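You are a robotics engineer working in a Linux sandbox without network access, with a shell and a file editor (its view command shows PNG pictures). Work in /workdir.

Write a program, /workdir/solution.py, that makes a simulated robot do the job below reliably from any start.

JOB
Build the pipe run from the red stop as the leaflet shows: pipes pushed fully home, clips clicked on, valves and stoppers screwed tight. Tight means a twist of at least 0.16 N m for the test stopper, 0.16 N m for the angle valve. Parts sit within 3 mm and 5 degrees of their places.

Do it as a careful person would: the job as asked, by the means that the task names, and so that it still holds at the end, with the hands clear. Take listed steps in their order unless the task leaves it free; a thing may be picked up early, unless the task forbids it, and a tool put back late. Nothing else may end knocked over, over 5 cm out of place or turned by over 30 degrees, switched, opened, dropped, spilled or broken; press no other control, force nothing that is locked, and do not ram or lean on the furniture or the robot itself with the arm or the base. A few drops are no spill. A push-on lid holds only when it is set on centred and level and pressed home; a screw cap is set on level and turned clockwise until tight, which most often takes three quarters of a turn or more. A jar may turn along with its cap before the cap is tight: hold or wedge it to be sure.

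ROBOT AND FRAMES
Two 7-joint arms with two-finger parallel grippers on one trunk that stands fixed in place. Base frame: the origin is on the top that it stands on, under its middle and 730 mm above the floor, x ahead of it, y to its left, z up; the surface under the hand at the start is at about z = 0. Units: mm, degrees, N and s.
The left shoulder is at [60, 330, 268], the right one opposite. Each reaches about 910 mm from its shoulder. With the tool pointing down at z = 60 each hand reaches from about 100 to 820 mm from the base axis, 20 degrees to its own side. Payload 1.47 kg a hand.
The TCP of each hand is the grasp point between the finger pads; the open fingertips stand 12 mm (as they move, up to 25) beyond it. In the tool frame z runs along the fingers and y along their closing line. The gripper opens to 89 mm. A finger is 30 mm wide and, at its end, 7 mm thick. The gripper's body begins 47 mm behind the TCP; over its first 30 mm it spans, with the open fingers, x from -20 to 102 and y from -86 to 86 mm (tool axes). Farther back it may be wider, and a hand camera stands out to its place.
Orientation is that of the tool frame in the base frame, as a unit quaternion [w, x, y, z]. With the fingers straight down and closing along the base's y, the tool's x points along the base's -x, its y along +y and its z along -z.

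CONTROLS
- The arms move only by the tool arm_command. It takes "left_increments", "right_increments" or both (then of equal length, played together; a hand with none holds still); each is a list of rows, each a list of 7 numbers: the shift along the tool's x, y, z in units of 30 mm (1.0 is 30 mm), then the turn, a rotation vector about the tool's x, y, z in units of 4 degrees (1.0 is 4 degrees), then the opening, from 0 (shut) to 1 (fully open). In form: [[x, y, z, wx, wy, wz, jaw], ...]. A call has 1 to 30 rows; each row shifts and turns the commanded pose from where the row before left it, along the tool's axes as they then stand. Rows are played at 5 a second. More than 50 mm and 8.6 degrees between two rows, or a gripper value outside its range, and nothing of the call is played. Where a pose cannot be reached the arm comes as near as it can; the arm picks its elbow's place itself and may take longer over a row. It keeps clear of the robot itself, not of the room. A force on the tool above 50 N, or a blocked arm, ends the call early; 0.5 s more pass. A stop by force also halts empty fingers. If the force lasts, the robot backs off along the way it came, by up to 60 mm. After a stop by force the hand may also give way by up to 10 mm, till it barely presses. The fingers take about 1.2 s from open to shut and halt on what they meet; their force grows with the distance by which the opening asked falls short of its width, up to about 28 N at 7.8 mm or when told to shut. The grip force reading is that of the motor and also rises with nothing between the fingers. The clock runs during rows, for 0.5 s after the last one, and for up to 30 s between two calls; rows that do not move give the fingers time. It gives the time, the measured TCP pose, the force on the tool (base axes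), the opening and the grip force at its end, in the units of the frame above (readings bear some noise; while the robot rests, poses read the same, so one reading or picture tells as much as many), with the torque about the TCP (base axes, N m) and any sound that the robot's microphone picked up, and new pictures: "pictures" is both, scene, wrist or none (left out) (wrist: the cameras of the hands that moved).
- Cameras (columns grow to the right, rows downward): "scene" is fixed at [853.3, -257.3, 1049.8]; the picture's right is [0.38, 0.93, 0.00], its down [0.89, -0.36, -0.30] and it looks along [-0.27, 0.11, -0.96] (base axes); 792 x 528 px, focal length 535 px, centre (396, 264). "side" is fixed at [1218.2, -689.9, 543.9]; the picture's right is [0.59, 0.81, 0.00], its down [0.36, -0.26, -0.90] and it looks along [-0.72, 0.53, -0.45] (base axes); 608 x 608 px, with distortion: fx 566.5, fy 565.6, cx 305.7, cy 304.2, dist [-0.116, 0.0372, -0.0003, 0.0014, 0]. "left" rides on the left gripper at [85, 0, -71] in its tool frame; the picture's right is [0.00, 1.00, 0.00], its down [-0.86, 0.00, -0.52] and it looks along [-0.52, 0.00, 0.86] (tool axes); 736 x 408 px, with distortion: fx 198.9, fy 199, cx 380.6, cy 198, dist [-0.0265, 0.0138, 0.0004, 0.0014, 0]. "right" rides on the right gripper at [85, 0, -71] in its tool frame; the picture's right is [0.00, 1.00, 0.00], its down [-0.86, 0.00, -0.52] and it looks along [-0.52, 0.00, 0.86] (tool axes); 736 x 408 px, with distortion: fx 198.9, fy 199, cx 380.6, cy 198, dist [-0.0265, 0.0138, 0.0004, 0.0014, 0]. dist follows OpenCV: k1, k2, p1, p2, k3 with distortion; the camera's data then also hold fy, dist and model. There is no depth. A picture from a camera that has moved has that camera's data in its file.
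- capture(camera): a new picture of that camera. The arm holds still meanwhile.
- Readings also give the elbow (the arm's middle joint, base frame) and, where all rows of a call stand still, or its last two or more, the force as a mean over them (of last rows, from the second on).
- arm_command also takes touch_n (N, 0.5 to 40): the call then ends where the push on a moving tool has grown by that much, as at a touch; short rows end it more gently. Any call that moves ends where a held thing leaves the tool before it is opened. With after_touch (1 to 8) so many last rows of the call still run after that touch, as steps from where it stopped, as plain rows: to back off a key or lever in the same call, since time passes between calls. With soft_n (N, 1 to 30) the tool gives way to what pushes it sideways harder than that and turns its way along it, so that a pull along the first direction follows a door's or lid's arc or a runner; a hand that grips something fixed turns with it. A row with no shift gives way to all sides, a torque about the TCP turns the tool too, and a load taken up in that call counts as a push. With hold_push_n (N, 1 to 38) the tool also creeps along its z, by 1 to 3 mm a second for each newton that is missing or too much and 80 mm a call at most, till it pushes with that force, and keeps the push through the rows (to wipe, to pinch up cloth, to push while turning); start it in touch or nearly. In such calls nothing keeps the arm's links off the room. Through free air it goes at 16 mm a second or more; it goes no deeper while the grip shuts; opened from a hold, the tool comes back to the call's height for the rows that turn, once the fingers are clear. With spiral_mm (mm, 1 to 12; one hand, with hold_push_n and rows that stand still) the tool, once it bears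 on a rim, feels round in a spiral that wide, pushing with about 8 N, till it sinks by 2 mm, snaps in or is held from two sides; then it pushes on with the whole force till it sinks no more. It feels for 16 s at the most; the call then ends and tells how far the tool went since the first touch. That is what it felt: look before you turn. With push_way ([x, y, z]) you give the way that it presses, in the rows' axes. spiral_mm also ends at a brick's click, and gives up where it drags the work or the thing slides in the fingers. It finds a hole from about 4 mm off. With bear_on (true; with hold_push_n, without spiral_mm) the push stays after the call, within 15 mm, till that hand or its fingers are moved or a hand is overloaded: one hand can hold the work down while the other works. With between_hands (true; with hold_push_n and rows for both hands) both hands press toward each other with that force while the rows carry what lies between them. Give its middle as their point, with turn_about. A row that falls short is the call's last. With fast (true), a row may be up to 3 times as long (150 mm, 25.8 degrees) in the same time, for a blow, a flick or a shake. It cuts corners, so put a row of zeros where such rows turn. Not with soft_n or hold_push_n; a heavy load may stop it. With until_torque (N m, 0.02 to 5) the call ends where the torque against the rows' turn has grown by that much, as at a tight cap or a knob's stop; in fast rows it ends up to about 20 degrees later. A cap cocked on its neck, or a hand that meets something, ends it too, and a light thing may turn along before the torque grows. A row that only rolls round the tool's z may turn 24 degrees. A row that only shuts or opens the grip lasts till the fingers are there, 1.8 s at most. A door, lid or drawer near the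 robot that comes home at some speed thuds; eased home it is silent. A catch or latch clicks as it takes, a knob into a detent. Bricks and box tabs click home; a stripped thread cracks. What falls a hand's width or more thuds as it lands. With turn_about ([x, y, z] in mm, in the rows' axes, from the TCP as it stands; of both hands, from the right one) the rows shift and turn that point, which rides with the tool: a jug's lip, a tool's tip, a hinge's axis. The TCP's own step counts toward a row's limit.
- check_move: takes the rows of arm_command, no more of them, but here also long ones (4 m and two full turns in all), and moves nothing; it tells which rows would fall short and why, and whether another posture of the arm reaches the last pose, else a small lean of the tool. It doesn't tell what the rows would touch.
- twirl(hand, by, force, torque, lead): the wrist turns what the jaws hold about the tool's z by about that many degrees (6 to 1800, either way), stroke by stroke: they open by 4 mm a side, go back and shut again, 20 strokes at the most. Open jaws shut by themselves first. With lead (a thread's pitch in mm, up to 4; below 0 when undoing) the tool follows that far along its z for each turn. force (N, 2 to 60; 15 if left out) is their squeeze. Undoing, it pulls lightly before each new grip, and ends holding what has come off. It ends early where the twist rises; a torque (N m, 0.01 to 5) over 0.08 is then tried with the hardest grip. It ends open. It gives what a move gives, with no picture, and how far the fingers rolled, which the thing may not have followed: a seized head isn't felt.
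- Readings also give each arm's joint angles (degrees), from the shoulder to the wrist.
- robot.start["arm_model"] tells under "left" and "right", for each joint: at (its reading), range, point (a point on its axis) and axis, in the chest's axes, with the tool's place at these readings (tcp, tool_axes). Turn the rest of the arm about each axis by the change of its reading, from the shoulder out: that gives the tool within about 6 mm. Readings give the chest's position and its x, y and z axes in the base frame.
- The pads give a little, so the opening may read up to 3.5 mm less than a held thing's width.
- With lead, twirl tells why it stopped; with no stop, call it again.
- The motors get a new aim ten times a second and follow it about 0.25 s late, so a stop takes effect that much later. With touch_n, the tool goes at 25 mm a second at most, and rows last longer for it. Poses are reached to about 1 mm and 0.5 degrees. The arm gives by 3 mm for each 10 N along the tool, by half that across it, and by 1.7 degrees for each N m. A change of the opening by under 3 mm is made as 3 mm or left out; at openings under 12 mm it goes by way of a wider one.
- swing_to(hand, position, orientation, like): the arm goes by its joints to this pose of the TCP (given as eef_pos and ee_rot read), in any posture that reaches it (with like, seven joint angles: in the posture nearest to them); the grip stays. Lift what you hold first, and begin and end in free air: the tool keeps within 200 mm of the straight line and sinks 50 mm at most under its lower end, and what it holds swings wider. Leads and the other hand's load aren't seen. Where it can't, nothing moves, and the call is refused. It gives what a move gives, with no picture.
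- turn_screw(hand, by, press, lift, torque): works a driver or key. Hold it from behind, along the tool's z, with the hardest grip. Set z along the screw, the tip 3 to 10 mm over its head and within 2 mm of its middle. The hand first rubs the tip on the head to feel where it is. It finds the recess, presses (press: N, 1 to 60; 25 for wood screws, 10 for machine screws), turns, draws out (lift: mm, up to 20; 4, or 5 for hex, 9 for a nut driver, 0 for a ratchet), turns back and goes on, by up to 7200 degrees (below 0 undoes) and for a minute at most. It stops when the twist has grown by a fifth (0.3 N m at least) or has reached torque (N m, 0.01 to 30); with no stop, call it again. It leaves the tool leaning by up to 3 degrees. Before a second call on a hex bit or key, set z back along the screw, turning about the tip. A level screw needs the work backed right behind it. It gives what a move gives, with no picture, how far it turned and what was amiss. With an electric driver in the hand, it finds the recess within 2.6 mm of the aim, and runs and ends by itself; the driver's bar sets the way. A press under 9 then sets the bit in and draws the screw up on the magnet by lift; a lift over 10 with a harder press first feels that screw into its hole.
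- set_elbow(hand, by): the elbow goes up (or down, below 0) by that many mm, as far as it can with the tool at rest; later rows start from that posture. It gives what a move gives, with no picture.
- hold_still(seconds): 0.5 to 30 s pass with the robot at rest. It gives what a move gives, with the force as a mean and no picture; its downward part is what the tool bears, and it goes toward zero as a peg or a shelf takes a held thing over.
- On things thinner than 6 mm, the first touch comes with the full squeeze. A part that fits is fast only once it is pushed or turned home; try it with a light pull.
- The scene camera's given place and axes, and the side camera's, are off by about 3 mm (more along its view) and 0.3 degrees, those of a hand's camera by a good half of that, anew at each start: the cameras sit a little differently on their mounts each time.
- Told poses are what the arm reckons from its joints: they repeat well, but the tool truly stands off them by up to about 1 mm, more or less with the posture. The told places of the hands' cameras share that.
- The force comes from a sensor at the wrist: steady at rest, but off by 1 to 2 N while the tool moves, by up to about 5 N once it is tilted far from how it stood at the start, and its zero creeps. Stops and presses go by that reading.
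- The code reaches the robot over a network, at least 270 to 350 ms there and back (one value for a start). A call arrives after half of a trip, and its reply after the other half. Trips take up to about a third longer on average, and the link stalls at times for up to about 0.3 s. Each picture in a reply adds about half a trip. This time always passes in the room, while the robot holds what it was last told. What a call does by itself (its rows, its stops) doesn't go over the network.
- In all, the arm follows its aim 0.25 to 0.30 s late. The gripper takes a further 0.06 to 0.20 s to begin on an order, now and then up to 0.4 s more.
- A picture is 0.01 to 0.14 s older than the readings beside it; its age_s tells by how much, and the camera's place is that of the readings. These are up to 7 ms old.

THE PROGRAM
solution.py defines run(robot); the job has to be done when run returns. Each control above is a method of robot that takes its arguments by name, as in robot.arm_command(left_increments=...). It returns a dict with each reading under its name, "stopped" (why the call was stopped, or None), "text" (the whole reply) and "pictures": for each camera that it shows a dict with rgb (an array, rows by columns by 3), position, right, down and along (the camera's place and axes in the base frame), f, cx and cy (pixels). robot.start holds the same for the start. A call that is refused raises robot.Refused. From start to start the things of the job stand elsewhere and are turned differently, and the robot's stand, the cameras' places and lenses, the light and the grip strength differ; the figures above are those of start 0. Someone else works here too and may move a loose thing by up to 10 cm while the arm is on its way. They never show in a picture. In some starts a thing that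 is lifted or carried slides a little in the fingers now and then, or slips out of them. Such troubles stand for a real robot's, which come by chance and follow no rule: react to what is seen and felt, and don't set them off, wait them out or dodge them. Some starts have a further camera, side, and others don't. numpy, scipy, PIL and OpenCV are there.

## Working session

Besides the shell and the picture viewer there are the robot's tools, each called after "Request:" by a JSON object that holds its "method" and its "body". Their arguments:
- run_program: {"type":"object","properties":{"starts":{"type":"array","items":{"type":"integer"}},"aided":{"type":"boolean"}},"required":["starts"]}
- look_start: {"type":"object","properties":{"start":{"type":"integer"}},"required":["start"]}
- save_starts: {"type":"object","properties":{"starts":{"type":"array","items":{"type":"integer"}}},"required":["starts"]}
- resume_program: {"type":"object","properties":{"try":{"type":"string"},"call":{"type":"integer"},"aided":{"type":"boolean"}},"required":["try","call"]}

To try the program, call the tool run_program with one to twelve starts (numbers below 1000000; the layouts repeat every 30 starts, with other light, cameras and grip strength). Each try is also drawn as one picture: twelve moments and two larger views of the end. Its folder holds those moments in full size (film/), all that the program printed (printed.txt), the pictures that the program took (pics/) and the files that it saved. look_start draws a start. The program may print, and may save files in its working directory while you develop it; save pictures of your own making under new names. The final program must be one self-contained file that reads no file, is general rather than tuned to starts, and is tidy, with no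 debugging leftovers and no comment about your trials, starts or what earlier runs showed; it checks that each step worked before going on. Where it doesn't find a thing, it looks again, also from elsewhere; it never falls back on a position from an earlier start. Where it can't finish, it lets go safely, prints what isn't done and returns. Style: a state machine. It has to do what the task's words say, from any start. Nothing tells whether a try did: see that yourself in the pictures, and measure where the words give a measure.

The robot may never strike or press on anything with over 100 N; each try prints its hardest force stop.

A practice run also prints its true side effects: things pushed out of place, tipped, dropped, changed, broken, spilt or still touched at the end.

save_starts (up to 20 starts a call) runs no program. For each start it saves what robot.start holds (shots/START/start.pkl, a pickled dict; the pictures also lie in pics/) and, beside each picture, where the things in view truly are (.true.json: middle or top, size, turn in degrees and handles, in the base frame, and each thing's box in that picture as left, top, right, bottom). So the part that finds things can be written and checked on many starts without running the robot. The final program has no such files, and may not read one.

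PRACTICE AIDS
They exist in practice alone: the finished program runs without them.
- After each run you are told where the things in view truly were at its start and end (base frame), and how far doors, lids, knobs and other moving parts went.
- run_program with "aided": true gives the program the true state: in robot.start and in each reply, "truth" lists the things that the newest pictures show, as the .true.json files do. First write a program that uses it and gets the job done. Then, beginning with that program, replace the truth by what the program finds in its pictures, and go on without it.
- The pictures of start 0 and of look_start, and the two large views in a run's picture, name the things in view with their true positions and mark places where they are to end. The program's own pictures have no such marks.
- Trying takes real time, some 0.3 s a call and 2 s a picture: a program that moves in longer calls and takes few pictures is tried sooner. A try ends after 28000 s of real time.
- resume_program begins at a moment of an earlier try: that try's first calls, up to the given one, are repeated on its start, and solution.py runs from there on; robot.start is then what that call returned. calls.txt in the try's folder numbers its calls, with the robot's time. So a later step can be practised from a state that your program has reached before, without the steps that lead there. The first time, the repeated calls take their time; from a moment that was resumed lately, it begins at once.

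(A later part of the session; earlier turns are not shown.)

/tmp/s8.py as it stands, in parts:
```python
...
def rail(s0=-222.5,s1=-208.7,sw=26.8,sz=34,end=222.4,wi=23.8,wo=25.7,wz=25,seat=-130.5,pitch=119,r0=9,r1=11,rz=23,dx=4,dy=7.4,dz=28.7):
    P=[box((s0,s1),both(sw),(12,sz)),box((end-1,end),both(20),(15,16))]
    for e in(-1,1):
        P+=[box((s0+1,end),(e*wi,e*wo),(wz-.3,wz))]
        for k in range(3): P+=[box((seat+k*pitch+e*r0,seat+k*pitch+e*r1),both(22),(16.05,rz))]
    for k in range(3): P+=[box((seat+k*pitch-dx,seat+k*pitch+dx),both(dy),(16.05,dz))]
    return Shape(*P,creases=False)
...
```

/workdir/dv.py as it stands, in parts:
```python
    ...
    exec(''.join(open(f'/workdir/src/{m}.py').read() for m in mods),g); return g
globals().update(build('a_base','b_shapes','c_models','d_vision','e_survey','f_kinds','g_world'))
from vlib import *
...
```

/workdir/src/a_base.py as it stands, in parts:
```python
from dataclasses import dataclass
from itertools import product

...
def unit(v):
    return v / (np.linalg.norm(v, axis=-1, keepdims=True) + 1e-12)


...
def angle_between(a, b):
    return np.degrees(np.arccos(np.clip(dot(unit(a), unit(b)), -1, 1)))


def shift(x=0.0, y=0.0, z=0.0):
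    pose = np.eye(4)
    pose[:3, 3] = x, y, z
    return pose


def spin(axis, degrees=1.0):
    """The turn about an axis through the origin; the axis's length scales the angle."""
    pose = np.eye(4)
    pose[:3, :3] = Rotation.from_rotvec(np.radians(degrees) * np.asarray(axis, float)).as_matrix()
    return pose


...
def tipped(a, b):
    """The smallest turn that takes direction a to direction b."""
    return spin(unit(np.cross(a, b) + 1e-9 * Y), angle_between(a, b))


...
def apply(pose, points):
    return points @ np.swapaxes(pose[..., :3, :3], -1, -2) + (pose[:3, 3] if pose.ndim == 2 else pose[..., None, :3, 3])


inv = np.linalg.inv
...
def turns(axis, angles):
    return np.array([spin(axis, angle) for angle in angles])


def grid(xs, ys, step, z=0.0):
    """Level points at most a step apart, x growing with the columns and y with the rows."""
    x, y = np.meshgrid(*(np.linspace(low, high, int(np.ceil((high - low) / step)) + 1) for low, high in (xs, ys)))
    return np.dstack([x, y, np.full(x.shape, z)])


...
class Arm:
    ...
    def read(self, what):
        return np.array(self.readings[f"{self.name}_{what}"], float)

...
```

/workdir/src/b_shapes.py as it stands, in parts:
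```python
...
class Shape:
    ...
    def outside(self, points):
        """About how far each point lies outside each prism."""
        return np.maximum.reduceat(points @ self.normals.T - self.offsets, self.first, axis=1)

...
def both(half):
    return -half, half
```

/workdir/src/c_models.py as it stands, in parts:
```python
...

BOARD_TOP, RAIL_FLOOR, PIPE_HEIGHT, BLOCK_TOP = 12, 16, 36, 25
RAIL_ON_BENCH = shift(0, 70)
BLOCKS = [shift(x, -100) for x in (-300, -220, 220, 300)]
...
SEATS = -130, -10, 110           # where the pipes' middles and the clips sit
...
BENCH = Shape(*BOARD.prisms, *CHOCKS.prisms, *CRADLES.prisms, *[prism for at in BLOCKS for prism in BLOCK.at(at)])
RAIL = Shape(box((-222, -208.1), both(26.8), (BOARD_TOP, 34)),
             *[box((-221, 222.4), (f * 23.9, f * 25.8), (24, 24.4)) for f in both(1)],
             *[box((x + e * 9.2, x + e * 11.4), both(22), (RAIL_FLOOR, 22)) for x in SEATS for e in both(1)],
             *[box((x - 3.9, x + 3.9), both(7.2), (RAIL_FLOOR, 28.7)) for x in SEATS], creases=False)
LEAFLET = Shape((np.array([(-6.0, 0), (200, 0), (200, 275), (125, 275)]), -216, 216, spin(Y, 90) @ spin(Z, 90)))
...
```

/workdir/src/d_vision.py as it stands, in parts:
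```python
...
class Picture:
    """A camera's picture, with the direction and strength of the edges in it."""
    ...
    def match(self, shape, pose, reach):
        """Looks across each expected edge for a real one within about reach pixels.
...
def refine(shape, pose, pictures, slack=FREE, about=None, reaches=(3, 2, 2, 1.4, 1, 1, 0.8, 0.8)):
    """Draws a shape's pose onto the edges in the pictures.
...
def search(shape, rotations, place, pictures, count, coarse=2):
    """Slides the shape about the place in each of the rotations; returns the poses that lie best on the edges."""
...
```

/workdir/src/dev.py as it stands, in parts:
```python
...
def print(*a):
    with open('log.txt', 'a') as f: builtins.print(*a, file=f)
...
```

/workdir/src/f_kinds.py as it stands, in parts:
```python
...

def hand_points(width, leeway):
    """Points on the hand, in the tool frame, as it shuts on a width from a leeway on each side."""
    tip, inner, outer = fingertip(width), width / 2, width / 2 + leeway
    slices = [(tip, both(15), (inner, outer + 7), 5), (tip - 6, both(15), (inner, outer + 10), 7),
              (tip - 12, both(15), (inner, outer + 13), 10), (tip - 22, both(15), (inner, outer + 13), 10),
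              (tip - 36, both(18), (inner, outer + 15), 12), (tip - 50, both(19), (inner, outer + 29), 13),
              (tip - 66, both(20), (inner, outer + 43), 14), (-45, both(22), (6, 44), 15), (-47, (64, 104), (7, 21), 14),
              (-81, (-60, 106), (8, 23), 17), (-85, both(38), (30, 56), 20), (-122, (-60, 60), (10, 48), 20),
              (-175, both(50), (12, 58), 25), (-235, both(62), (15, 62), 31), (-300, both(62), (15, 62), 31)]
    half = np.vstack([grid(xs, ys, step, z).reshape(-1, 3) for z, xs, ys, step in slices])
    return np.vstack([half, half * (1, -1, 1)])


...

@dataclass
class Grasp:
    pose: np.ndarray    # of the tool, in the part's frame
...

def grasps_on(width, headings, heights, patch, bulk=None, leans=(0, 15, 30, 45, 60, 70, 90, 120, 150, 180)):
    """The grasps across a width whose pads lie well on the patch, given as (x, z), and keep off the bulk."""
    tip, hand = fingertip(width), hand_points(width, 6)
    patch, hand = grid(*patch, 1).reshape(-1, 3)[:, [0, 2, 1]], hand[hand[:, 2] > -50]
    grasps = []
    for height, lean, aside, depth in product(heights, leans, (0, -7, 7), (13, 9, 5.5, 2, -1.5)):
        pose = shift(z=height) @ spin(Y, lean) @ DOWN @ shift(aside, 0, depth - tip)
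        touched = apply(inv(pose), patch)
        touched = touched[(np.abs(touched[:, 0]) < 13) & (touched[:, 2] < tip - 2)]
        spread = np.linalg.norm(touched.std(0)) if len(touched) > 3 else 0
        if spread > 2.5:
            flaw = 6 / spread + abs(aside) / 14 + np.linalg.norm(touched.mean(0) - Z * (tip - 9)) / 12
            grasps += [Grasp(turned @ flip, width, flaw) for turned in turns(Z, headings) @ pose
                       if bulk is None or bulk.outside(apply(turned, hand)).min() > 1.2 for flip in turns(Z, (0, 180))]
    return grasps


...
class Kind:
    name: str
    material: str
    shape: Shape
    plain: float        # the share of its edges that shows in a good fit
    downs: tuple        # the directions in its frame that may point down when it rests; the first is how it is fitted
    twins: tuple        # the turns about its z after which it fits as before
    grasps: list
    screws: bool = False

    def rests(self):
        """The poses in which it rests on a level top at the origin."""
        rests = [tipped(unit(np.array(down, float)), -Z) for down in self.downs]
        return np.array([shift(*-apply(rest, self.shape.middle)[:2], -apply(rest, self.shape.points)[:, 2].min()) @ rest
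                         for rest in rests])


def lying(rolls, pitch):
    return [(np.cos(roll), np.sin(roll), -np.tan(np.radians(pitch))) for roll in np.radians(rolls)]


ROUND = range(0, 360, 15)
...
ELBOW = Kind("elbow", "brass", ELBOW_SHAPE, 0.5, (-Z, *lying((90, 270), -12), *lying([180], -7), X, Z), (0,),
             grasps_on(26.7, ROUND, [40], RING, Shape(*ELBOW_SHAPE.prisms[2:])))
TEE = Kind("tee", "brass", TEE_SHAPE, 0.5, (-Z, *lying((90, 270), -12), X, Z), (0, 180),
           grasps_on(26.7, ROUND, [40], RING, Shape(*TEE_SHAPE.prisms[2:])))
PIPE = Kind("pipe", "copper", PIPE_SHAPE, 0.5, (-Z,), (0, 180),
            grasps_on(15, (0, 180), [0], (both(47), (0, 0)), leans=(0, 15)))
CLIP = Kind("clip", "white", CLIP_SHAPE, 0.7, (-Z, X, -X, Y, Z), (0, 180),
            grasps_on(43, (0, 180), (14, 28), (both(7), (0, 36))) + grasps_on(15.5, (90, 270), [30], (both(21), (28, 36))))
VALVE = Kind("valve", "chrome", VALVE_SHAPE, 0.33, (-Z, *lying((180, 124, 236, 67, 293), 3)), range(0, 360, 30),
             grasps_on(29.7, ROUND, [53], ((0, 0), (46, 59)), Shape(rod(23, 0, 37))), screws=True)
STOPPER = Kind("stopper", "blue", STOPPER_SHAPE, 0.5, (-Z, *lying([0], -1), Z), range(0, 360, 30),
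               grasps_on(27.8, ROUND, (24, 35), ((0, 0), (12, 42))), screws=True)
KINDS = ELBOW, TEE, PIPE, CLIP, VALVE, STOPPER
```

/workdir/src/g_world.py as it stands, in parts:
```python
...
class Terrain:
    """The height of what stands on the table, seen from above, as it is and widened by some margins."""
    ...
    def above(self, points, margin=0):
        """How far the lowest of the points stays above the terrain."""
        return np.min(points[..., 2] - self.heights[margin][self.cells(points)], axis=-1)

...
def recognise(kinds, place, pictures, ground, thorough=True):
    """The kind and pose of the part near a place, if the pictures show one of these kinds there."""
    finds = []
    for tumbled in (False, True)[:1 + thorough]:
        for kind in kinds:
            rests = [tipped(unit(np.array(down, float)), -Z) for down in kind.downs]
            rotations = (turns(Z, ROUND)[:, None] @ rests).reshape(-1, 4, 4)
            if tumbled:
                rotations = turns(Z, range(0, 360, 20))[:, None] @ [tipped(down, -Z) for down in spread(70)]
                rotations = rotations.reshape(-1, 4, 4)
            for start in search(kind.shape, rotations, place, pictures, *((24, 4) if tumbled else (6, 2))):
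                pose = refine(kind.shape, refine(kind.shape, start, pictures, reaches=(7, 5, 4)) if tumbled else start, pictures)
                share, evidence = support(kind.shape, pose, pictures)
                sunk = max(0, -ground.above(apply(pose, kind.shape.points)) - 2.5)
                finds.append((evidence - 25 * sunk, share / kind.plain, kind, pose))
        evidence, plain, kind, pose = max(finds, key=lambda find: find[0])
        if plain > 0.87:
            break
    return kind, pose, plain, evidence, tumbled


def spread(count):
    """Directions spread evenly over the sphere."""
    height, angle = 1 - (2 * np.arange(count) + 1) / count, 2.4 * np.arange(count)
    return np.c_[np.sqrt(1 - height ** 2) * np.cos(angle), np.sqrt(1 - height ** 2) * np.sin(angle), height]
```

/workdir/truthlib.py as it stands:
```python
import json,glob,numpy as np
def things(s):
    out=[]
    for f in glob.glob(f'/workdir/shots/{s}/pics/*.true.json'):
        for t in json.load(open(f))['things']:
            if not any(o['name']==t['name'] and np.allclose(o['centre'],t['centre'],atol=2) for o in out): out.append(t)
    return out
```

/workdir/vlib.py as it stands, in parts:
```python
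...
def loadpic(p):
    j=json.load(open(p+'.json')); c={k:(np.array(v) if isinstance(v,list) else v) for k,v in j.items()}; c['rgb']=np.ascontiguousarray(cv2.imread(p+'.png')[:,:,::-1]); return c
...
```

```bash
cd /workdir && python3 - <<'E'
s=open('src/f_kinds.py').read()
a=s.index('@dataclass\nclass Grasp'); b=s.index('def grasps_on')
s=s[:a]+'''# A grasp: the tool's pose in the part's frame, the width it shuts on, and how much less surely it holds than the best.
GRASP = np.dtype([("pose", float, (4, 4)), ("width", float), ("flaw", float)])


'''+s[b:]
s=s.replace('''            grasps += [Grasp(turned @ flip, width, flaw) for turned in turns(Z, headings) @ pose
                       if bulk is None or bulk.outside(apply(turned, hand)).min() > 1.2 for flip in turns(Z, (0, 180))]
    return grasps
''','''            grasps += [(turned @ flip, width, flaw) for turned in headings @ pose
                       if bulk is None or bulk.outside(apply(turned, hand)).min() > 1.2 for flip in flips]
    return np.array(grasps, GRASP)
''').replace("    grasps = []\n","    grasps, headings, flips = [], turns(Z, headings), turns(Z, (0, 180))\n")
s=s.replace("grasps_on(43, (0, 180), (14, 28), (both(7), (0, 36))) + grasps_on(15.5, (90, 270), [30], (both(21), (28, 36))))","np.r_[grasps_on(43, (0, 180), (14, 28), (both(7), (0, 36))),\n                  grasps_on(15.5, (90, 270), [30], (both(21), (28, 36)))])")
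s=s.replace("    grasps: list\n","    grasps: np.ndarray\n")
s=s.replace("def hand_points","@cache\ndef hand_points")
open('src/f_kinds.py','w').write(s)
s=open('src/a_base.py').read()
s=s.replace("from itertools","from functools import cache\nfrom itertools",1)
open('src/a_base.py','w').write(s)
s=open('src/g_world.py').read()
s=s.replace('''            rests = [tipped(unit(np.array(down, float)), -Z) for down in kind.downs]
            rotations = (turns(Z, ROUND)[:, None] @ rests).reshape(-1, 4, 4)
            if tumbled:
                rotations = turns(Z, range(0, 360, 20))[:, None] @ [tipped(down, -Z) for down in spread(70)]
                rotations = rotations.reshape(-1, 4, 4)
            for start in search(kind.shape, rotations, place, pictures, *((24, 4) if tumbled else (6, 2))):
                pose = refine(kind.shape, refine(kind.shape, start, pictures, reaches=(7, 5, 4)) if tumbled else start, pictures)
''','''            rests = [tipped(down, -Z) for down in (spread(70) if tumbled else kind.downs)]
            rotations = every(turns(Z, range(0, 360, 20 if tumbled else 15)), rests)
            for pose in search(kind.shape, rotations, place, pictures, *((24, 4) if tumbled else (6, 2))):
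                if tumbled:
                    pose = refine(kind.shape, pose, pictures, reaches=(7, 5, 4))
                pose = refine(kind.shape, pose, pictures)
''')
open('src/g_world.py','w').write(s)
s=open('src/a_base.py').read()
s=s.replace('''def grid(xs''','''def every(firsts, seconds):
    """Each of the first poses followed by each of the second."""
    return (np.asarray(firsts)[:, None] @ np.asarray(seconds)).reshape(-1, 4, 4)


def grid(xs''')
open('src/a_base.py','w').write(s)
s=open('src/f_kinds.py').read()
s=s.replace("tipped(unit(np.array(down, float)), -Z)","tipped(down, -Z)").replace("    return [(np.cos(roll), np.sin(roll), -np.tan(np.radians(pitch))) for roll in np.radians(rolls)]","    return [apply(spin(Z, roll) @ spin(Y, pitch), X) for roll in rolls]")
open('src/f_kinds.py','w').write(s)
E
cat > src/h_planner.py <<'E'


# ----------------------------------------------------------------- planning

@dataclass
class Hop:
    """One carry: an arm takes the part with a grasp and sets it down, at its goal or to take it afresh."""
    cost: float
    arm: Arm
    grasp: np.void
    target: np.ndarray
    final: bool


class Planner:
    """Finds the carries that bring a part from how it lies to its goal."""

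    HOP_COST = 5

    def __init__(self, arms, terrain, bench, kind, goal, entry, luck):
        self.arms, self.terrain, self.kind, self.goal, self.entry, self.luck = arms, terrain, kind, goal, entry, luck
        spots = [bench @ shift(*spot) for spot in grid(both(350), (-130, 140), 45, BOARD_TOP).reshape(-1, 3)]
        yaws, outline = turns(Z, range(0, 360, 20)), kind.shape.points[::5]
        stages = [every(every(spots, yaws), [rest]) for rest in kind.rests()]
        self.stages = [poses[terrain.above(apply(poses, outline), 8) > -1] for poses in stages]
        if kind.screws:
            holes = every(bench @ BLOCKS @ shift(z=BLOCK_TOP - THREAD), yaws)
            self.stages[0] = holes[terrain.above(apply(holes, outline[outline[:, 2] > THREAD]), 4) > -1]

    def strain(self, arm, tools, widths):
        """How awkward it is to hold the tool so, infinite where it can't be done, and the leeway for the fingers."""
        costs, leeways = np.full(len(tools), np.inf), np.zeros(len(tools))
        lean, ease = angle_between(tools[:, :3, 2], -Z), np.zeros(len(tools))
        upright = (lean < 73) & (np.abs(tools[:, 2, 1]) < 0.18)
        ease[upright] = arm.ease(tools[upright])
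        for width, (leeway, extra) in product(np.unique(widths), ((6, 0), (3, 2))):
            left = np.flatnonzero((widths == width) & (ease > 0) & np.isinf(costs))
            room = self.terrain.room(apply(tools[left], hand_points(width, leeway)))
            costs[left], leeways[left] = extra + np.array([np.inf, 2, 0.7, 0])[np.int32(room)], leeway
        return costs + 3 * np.exp(-np.maximum(ease, 0) / 8) + (lean / 55) ** 2 + 5 * np.abs(tools[:, 2, 1]), leeways

    def best(self, arm, grasps, costs, targets, offsets=((0, 0, 0),)):
        """For each target, the cheapest of the grasps with which the arm can put the part there."""
        tools, widths = every(targets, grasps["pose"]), np.tile(grasps["width"], len(targets))
        strain = np.max([self.strain(arm, shift(*offset) @ tools, widths)[0] for offset in offsets], axis=0)
        totals = strain.reshape(len(targets), -1) + costs + self.luck(strain.shape).reshape(len(targets), -1)
        return [(total.min(), grasps[total.argmin()], target) for total, target in zip(totals, targets)
                if np.isfinite(total.min())]

    def holds(self, pose):
        """For each arm, the grasps by which it can take the part as it lies, with their costs."""
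        grasps = self.kind.grasps
        for arm in self.arms:
            costs = self.strain(arm, pose @ grasps["pose"], grasps["width"])[0] + grasps["flaw"]
            yield arm, grasps[np.isfinite(costs)], costs[np.isfinite(costs)]

    def finishes(self, arm, grasps, costs):
        if self.kind.screws:
            axial = (angle_between(grasps["pose"][:, :3, 2], -Z) < 3) & (np.hypot(*grasps["pose"][:, :2, 3].T) < 2)
            grasps, costs = grasps[axial], costs[axial]
        few = np.argsort(costs)[:300]
        goals = self.goal @ turns(Z, self.kind.twins)
        return [Hop(cost, arm, grasp, target, True) for cost, grasp, target
                in (self.best(arm, grasps[few], costs[few], goals, (0 * X, self.entry)) if len(few) else [])]

    def stopovers(self, arm, grasps, costs, pose, stages):
        if not len(stages):
            return []
        tools = stages[0] @ grasps["pose"]
        flat = apply(tools, hand_points(30, 3)[::3])[..., 2].min(1) > BOARD_TOP
        usable = np.flatnonzero(flat & (tools[:, 2, 2] < -0.3) & (np.abs(tools[:, 2, 1]) < 0.18))
        few = usable[np.argsort(costs[usable] + 3 * tools[usable, 2, 2])[:max(10, 4000 // len(stages))]]
        return [Hop(cost + (np.linalg.norm((target - pose)[:2, 3]) + 1.5 * np.linalg.norm((target - self.goal)[:2, 3])) / 250,
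                    arm, grasp, target, False)
                for cost, grasp, target in (self.best(arm, grasps[few], costs[few], stages) if len(few) else [])]

    def route(self, holds, pose, stops):
        """The first carry of the cheapest way with so many stops, bearing the cost of all; None if there is none."""
        if stops == 0:
            hops = [hop for hold in holds for hop in self.finishes(*hold)]
        else:
            tries = [hop for hold, stages in product(holds, self.stages[:1] if stops == 1 else self.stages[1:])
                     for hop in self.stopovers(*hold, pose, stages)]
            tries.sort(key=lambda hop: hop.cost)
            hops = []
            for hop in tries[:4] + tries[4::len(tries) // 16 + 1]:
                onward = self.route(list(self.holds(hop.target)), hop.target, stops - 1)
                if onward:
                    hops.append(replace(hop, cost=hop.cost + self.HOP_COST + onward.cost))
                if len(hops) == 4:
                    break
        return min(hops, key=lambda hop: hop.cost, default=None)

    def plan(self, pose, hold=None):
        """The next carry for a part that lies at a pose, or that is in a hand already."""
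        holds, hops = [hold] if hold else list(self.holds(pose)), []
        for stops in range(3):
            hops += filter(None, [self.route(holds, pose, stops)])
            if hops and min(hop.cost for hop in hops) < 9 * (stops + 1) + 3:
                break
        return min(hops, key=lambda hop: hop.cost, default=None)
E
sed -i 's/from dataclasses import dataclass/from dataclasses import dataclass, replace/' src/a_base.py
sed -i 's/^BOARD_TOP, RAIL_FLOOR, PIPE_HEIGHT, BLOCK_TOP = 12, 16, 36, 25/&\nRING_TOP, THREAD = 46, 10        # the height of a fitting, and the length that screws into it/' src/c_models.py
sed -i "s/'g_world')/'g_world','h_planner')/" dv.py
cat > /tmp/s19.py <<'E'
# true-ish poses of all parts in all layouts, from scene pictures and truth
import sys,time; sys.path.insert(0,'/workdir')
from dv import *
from truthlib import things
out=pickle.load(open('/tmp/bench.pkl','rb')); K={k.name:k for k in KINDS}; R={}
for f,(s,y0,B) in list(out.items())[:30]:
    d=loadpic(f); Wb=shift(535,y0)@spin(Z,90); C=Wb@inv(B)
    d=dict(d,position=apply(C,d['position']),**{k:C[:3,:3]@d[k] for k in('right','down','along')}); p=Picture(d); L=[]
    for t in things(s):
        k=K.get(t['name'].split()[-1])
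        if not k: continue
        c=np.array(t['centre']); tl=t['tilt']
        if k is PIPE: rots=[spin(Z,90)]
        elif k in(TEE,ELBOW): rots=[spin(Z,t['yaw'])] if tl<3 else [spin(Z,a)@spin(Y,tl)@spin(Z,-a+t['yaw']+e) for a in range(0,360,15) for e in(-10,0,10)]
        elif k is CLIP: rots=[spin(Z,a)@spin(Y,tl) for a in range(0,360,4)]
        else: rots=[spin(Z,a)@spin(Y,tl)@spin(Z,r) for a in range(0,360,5) for r in((67,293) if k is VALVE else(0,))]
        P=[shift(*c)@r@shift(*-k.shape.middle) for r in rots]
        ev=[(lambda m:(m[3]-.16)@m[4])(p.match(k.shape,q,1.0)) for q in P]; L.append((k.name,P[int(np.argmax(ev))]))
    lf=[t for t in things(s) if 'leaf' in t['name']]
    Lf=shift(*lf[0]['centre'][:2])@spin(Z,lf[0]['yaw'])@shift(0,-92) if lf else Wb@shift(0,225)
    R[s]=(Wb,L,Lf); print(s,len(L),end='; ')
pickle.dump(R,open('/workdir/layouts.pkl','wb'))
E
python3 /tmp/s19.py
cat > /tmp/s20.py <<'E'
import sys,time; sys.path.insert(0,'/workdir')
from dv import *
R=pickle.load(open('/workdir/layouts.pkl','rb')); K={k.name:k for k in KINDS}
class A(Arm):
    def __init__(s,n,sd): s.name=n; s.shoulder=np.array([60,330.*sd,268]); s.side=sd
arms=[A('left',1),A('right',-1)]
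ST=[(ELBOW,shift(-190,0,16),12),(PIPE,shift(-130.5,0,36),21),(TEE,shift(-70,0,16),22),(PIPE,shift(-10.5,0,36),21),(TEE,shift(50,0,16),22),(PIPE,shift(109.5,0,36),21),(ELBOW,shift(170,0,16)@spin(Z,180),22)]
ST+=[(CLIP,shift(x,0,16),0) for x in SEATS]+[(VALVE,shift(x,0,56),0) for x in(-70,50)]+[(STOPPER,shift(x,0,56),0) for x in(-190,170)]
for s in map(int,sys.argv[1:]):
    Wb,L,Lf=R[s]; L=[[K[n],P,False] for n,P in L]; rail=Wb@RAIL_ON_BENCH; txt=''; t0=time.time(); tm=0
    for kind,g,e in ST:
        c=sorted([l for l in L if l[0] is kind and not l[2]],key=lambda l:l[1][1,3])
        if not c: txt+=' (%s missing)'%kind.name; continue
        part=c[0]; T=Terrain(BENCH.at(Wb)+RAIL.at(rail)+LEAFLET.at(Lf)+[p for l in L if l is not part for p in l[0].shape.at(l[1])])
        t1=time.time(); pl=Planner(arms,T,Wb,kind,rail@g,e*Y,np.zeros); pose=part[1]; txt+=' '+kind.name[0]+':'
        for n in range(4):
            t2=time.time(); h=pl.plan(pose); tm=max(tm,time.time()-t2)
            if h is None: txt+='FAIL(%d %d t%d)'%(*apply(inv(Wb),pose[:3,3])[:2],angle_between(pose[:3,2],Z)); break
            lw=pl.strain(h.arm,(pose@h.grasp['pose'])[None],h.grasp['width'][None])[1][0]
            txt+=h.arm.name[0].upper()+('%.0f'%h.cost if n==0 else '')+('n' if lw<6 else '')
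            if kind is CLIP and n==0 and h.final: txt+='!'
            pose=h.target
            if h.final: break
        part[1]=rail@g; part[2]=True
    print(s,txt,'%.0fs max %.0f'%(time.time()-t0,tm),flush=True)
E
export OMP_NUM_THREADS=1 OPENBLAS_NUM_THREADS=1; timeout 500 python3 /tmp/s20.py 0 1 2
```

```text
0 14; 1 14; 2 14; 3 14; 4 14; 5 14; 6 14; 7 14; 8 14; 9 14; 10 14; 11 14; 12 14; 13 14; 14 14; 15 14; 16 14; 17 14; 18 14; 19 14; 20 14; 21 14; 22 14; 23 14; 24 14; 25 14; 26 14; 27 14; 28 14; 29 14; 0  e:R2 p:R2 t:R2 p:L2 t:L2 p:R2 e:R3 c:R20R c:R20RR c:R6! v:R27RR v:L18nL s:R21RR s:L20RL 31s max 8
1  e:R2 p:R2 t:R2 p:L2 t:L2 p:R2 e:L2 c:R22RL c:L13R c:L7! v:R17nR v:L17nL s:FAIL(-254 -144 t91) s:L13L 9s max 2
2  e:R2 p:R2 t:R2 p:L2 t:L2 p:R2 e:L2 c:R22RR c:R13L c:R28RL v:R26RR v:L14L s:R21RR s:R11L 23s max 7
```

```bash
cd /workdir && ls && wc -l src/*.py && cat src/a_base.py src/b_shapes.py
```

```text
__pycache__
dv.py
geo.py
layouts.pkl
lib0.py
lib1.py
mdl.py
models0.py
pics
pr
runs
shots
solution.py
src
start0
truthlib.py
v
vlib.py
  230 src/a_base.py
   84 src/b_shapes.py
   40 src/c_models.py
  117 src/d_vision.py
   26 src/dev.py
   88 src/e_survey.py
   83 src/f_kinds.py
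   55 src/g_world.py
  101 src/h_planner.py
   24 src/t_clip.py
   32 src/t_collect.py
    8 src/t_valve.py
  888 total
from dataclasses import dataclass, replace
from functools import cache
from itertools import product

import numpy as np
import cv2
from scipy.spatial.transform import Rotation

# ----------------------------------------------------------------- geometry
# Poses are 4 x 4 matrices in the base frame; units are mm, degrees and N.

X, Y, Z = np.eye(3)


def unit(v):
    return v / (np.linalg.norm(v, axis=-1, keepdims=True) + 1e-12)


def dot(a, b):
    return np.sum(a * b, axis=-1)


def wrap(angle):
    return (angle + 180) % 360 - 180


def bearing(v):
    return np.degrees(np.arctan2(v[..., 1], v[..., 0]))


def angle_between(a, b):
    return np.degrees(np.arccos(np.clip(dot(unit(a), unit(b)), -1, 1)))


def shift(x=0.0, y=0.0, z=0.0):
    pose = np.eye(4)
    pose[:3, 3] = x, y, z
    return pose


def spin(axis, degrees=1.0):
    """The turn about an axis through the origin; the axis's length scales the angle."""
    pose = np.eye(4)
    pose[:3, :3] = Rotation.from_rotvec(np.radians(degrees) * np.asarray(axis, float)).as_matrix()
    return pose


def turn_of(pose):
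    return np.degrees(Rotation.from_matrix(pose[:3, :3]).as_rotvec())


def tipped(a, b):
    """The smallest turn that takes direction a to direction b."""
    return spin(unit(np.cross(a, b) + 1e-9 * Y), angle_between(a, b))


def placed(pose, position):
    pose = pose.copy()
    pose[:3, 3] = position
    return pose


def moved(pose, offset):
    return placed(pose, pose[:3, 3] + offset)


def apply(pose, points):
    return points @ np.swapaxes(pose[..., :3, :3], -1, -2) + (pose[:3, 3] if pose.ndim == 2 else pose[..., None, :3, 3])


inv = np.linalg.inv
DOWN = np.diag([1.0, -1, -1, 1])    # fingers down, hand camera toward +x


def turns(axis, angles):
    return np.array([spin(axis, angle) for angle in angles])


def every(firsts, seconds):
    """Each of the first poses followed by each of the second."""
    return (np.asarray(firsts)[:, None] @ np.asarray(seconds)).reshape(-1, 4, 4)


def grid(xs, ys, step, z=0.0):
    """Level points at most a step apart, x growing with the columns and y with the rows."""
    x, y = np.meshgrid(*(np.linspace(low, high, int(np.ceil((high - low) / step)) + 1) for low, high in (xs, ys)))
    return np.dstack([x, y, np.full(x.shape, z)])


def line(start, end, step):
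    """Poses from start (left out) to end, at most step mm and 8 degrees apart."""
    way, turn = end[:3, 3] - start[:3, 3], turn_of(inv(start) @ end)
    count = int(max(np.linalg.norm(way) / step, np.linalg.norm(turn) / 8)) + 1
    return [moved(start @ spin(turn, k / count), way * k / count) for k in range(1, count + 1)]


# --------------------------------------------------------------------- arms

FULL_GAP = 88.9


class Setback(Exception):
    """Something did not go as planned; the step is looked at afresh."""


def fingertip(gap):
    """How far the fingertips stand beyond the TCP at an opening."""
    return np.sqrt(55 ** 2 - (gap / 2 - 9) ** 2) - 29.6


class Arm:
    """One arm: its reach, its commanded pose and its moves."""

    UPPER, FORE, FORE_BEND, WRIST_BACK, WRIST_OUT = 297.7, 351.2, np.radians(12.75), 247.0, 76.0

    def __init__(self, robot, name, readings):
        self.robot, self.name, self.readings = robot, name, readings
        self.shoulder = np.add(robot.start["chest position"], robot.start["arm_model"][name]["point"][0])
        self.side = np.sign(self.shoulder[1])
        self.aim = self.pose()
        self.opening = min(self.gap(), FULL_GAP)

    def read(self, what):
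        return np.array(self.readings[f"{self.name}_{what}"], float)

    def pose(self):
        pose = shift(*self.read("eef_pos"))
        pose[:3, :3] = Rotation.from_quat(np.roll(self.read("ee_rot"), -1)).as_matrix()
        return pose

    def gap(self):
        return float(self.read("finger_gap"))

    def force(self):
        return self.read("contact_force")

    def posture(self, poses):
        """With the elbow up: wrist centre, forearm direction, wrist bend and wrist roll at these tool poses."""
        along, camera = poses[..., :3, 2], poses[..., :3, 0]
        forearm = unit((poses[..., :3, 3] - self.shoulder) * (1, 1, 0))
        for _ in range(8):
            out = unit(forearm - dot(forearm, along)[..., None] * along)
            wrist = poses[..., :3, 3] - self.WRIST_BACK * along - self.WRIST_OUT * out
            span = np.linalg.norm(wrist - self.shoulder, axis=-1, keepdims=True)
            ray = (wrist - self.shoulder) / span
            cosine = (self.FORE ** 2 + span ** 2 - self.UPPER ** 2) / (2 * self.FORE * span)
            dip = np.arccos(np.clip(cosine, -1, 1)) + self.FORE_BEND
            forearm = ray * np.cos(dip) - unit(Z - ray[..., 2:] * ray) * np.sin(dip)
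        roll = np.degrees(np.arctan2(-dot(np.cross(out, camera), along), dot(out, camera)))
        return wrist, forearm, angle_between(forearm, along), roll

    def ease(self, poses):
        """How far the poses keep from the limits of reach, wrist bend and wrist roll; below 0 is out of reach."""
        wrist, _, bend, roll = self.posture(poses)
        span = np.linalg.norm(wrist - self.shoulder, axis=-1)
        return np.min([(628 - span) / 2, (span - 200) / 2, bend - 22, 140 - bend, (150 - np.abs(roll)) / 2], axis=0)

    def sweep(self, start, end):
        """Poses from start to end that roll the wrist the way round that its joint allows."""
        ends = []
        for pose in start, end:
            lean = tipped(-Z, pose[:3, 2])
            heading = bearing((inv(lean) @ pose)[:3, 0]) - bearing(pose[:3, 3] - self.shoulder)
            roll = self.posture(pose)[3]
            ends.append(np.r_[pose[:3, 3], turn_of(lean), roll + wrap(heading - roll)])
        poses = [start]
        change = ends[1] - ends[0]
        count = int(max(np.linalg.norm(change[:3]) / 38, (np.linalg.norm(change[3:6]) + abs(change[6])) / 7)) + 1
        for k in range(1, count + 1):
            now = ends[0] + change * k / count
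            turn = spin(now[3:6]) @ spin(Z, now[6] + bearing(now[:3] - self.shoulder)) @ DOWN
            poses += line(poses[-1], placed(turn, now[:3]), 45)
        return poses[1:]

    def call(self, control, **arguments):
        reply = getattr(self.robot, control)(**arguments)
        self.readings.update(reply)
        return reply

    def play(self, poses, rest=0, **options):
        """Runs through the poses, then rests for some rows. Returns why it was stopped, or None."""
        rows = []
        for pose in list(poses) + [poses[-1] if len(poses) else self.aim] * rest:
            step = inv(self.aim) @ pose
            rows.append(np.r_[step[:3, 3] / 30, turn_of(step) / 4, self.opening / FULL_GAP].round(6).tolist())
            self.aim = pose
        for first in range(0, len(rows), 30):
            reply = self.call("arm_command", **{f"{self.name}_increments": rows[first:first + 30]}, **options)
            if reply["stopped"]:
                self.aim = self.pose()
                return reply["stopped"]
        return None

    def follow(self, poses, rest=0):
        stopped = self.play(poses, rest)
        if stopped:
            raise Setback(stopped)

    def move(self, pose, step=30, rest=0):
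        self.follow(line(self.aim, pose, step), rest)

    def nudge(self, offset, step=30, rest=0):
        self.move(moved(self.aim, offset), step, rest)

    def settle(self, pose, within=0.35):
        """Goes to a pose in free air and corrects what the joints' friction leaves."""
        self.move(pose, rest=1)
        for _ in range(5):
            error = pose[:3, 3] - self.pose()[:3, 3]
            if np.abs(error * (1, 1, 0.6)).max() < within:
                break
            self.nudge(0.8 * error, rest=1)
        self.aim = placed(self.aim, self.pose()[:3, 3])

    def feel(self, offset, force=4.0, step=1.5):
        """Moves by the offset or until a touch. Tells whether there was one."""
        stopped = self.play(line(self.aim, moved(self.aim, offset), step), touch_n=force)
        if stopped and "force on the tool changed" not in stopped:
            raise Setback(stopped)
        return bool(stopped)

    def grip(self, opening):
        self.opening = min(opening, FULL_GAP)
        self.follow([], rest=1)

    def travel(self, pose, height):
        """Rises to the height, crosses over and comes down on the pose."""
        self.aim = self.pose()
        over = [moved(end, Z * max(0, height - end[2, 3])) for end in (self.aim, pose)]
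        self.follow(line(self.aim, over[0], 35) + self.sweep(*over) + line(over[1], pose, 30), rest=1)


# ------------------------------------------------------------------- shapes

class Shape:
    """A body made of convex prisms, each an outline drawn out along the z of a pose."""

    def __init__(self, *prisms, creases=True):
        self.prisms = prisms
        edges, planes = zip(*(self.describe(prism) for prism in prisms))
        edges = list(map(np.concatenate, zip(*edges)))
        self.normals, self.offsets = map(np.concatenate, zip(*planes))
        self.first = np.cumsum([0] + [len(offsets) for _, offsets in planes[:-1]])
        bare = (self.outside(edges[0]) < 0.01).sum(1) == 1
        self.points, self.tangents, self.face, self.other_face, self.sharp, self.length = (e[bare] for e in edges)
        self.sharp &= creases
        self.middle = (self.points.min(0) + self.points.max(0)) / 2

    @staticmethod
    def describe(prism):
        """Points along a prism's edges, with the faces that meet there, and its planes."""
        bottom, top = np.split(corners(prism), 2)
        count = len(top)
        up = np.tile(prism[3][:3, 2], (count, 1))
        sides = unit(np.cross(np.roll(bottom, -1, 0) - bottom, up))
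        starts = np.vstack([bottom, top, bottom])
        ways = np.vstack([np.roll(bottom, -1, 0), np.roll(top, -1, 0), top]) - starts
        lengths = np.linalg.norm(ways, axis=1)
        pieces = np.int32(lengths / 2.03) + 1
        edge = np.repeat(np.arange(3 * count), pieces)
        share = np.concatenate([(np.arange(n) + 0.5) / n for n in pieces])
        edges = (starts[edge] + ways[edge] * share[:, None], unit(ways)[edge], np.tile(sides, (3, 1))[edge],
                 np.vstack([-up, up, np.roll(sides, 1, 0)])[edge], (edge < 2 * count) | (count < 9),
                 (lengths / pieces)[edge])
        normals = np.vstack([sides, -up[0], up[0]])
        return edges, (normals, dot(normals, np.vstack([bottom, bottom[0], top[0]])))

    def at(self, pose):
        """The prisms, carried to a pose."""
        return [(outline, low, high, pose @ own) for outline, low, high, own in self.prisms]

    def outside(self, points):
        """About how far each point lies outside each prism."""
        return np.maximum.reduceat(points @ self.normals.T - self.offsets, self.first, axis=1)

    def exit(self, points, ways):
        """How far along each ray it last leaves the body; minus infinity where it misses."""
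        slope = (ways @ self.normals.T).astype(np.float32) + np.float32(1e-7)
        reach = (self.offsets - 0.1 - points @ self.normals.T).astype(np.float32) / slope
        enters = np.maximum.reduceat(np.where(slope < 0, reach, -np.inf), self.first, axis=1)
        leaves = np.minimum.reduceat(np.where(slope > 0, reach, np.inf), self.first, axis=1)
        return np.where(leaves > enters, leaves, -np.inf).max(1)

    def edges(self, pose, eye):
        """The outline and creases that show from the eye: points, tangents and the lengths they stand for."""
        ways = apply(inv(pose), eye) - self.points
        front, other_front = dot(self.face, ways) > 0, dot(self.other_face, ways) > 0
        shown = np.flatnonzero((front ^ other_front) | (front & self.sharp))
        shown = shown[self.exit(self.points[shown], unit(ways[shown])) < 0]
        return apply(pose, self.points[shown]), self.tangents[shown] @ pose[:3, :3].T, self.length[shown]


def corners(prism):
    outline, low, high, pose = prism
    return apply(pose, np.vstack([np.c_[outline, np.full(len(outline), z)] for z in (low, high)]))


def box(xs, ys, zs):
    (x0, x1), (y0, y1) = sorted(xs), sorted(ys)
    return np.array([(x0, y0), (x1, y0), (x1, y1), (x0, y1)], float), min(zs), max(zs), np.eye(4)


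def rod(radius, low, high, pose=np.eye(4), sides=24):
    angles = np.arange(sides) * 2 * np.pi / sides
    return radius * np.c_[np.cos(angles), np.sin(angles)], low, high, pose


def bore(radius, mouth, pose=np.eye(4)):
    """The rim of a hole in a face."""
    return rod(radius, mouth - 1, mouth + 0.02, pose)


def both(half):
    return -half, half
```

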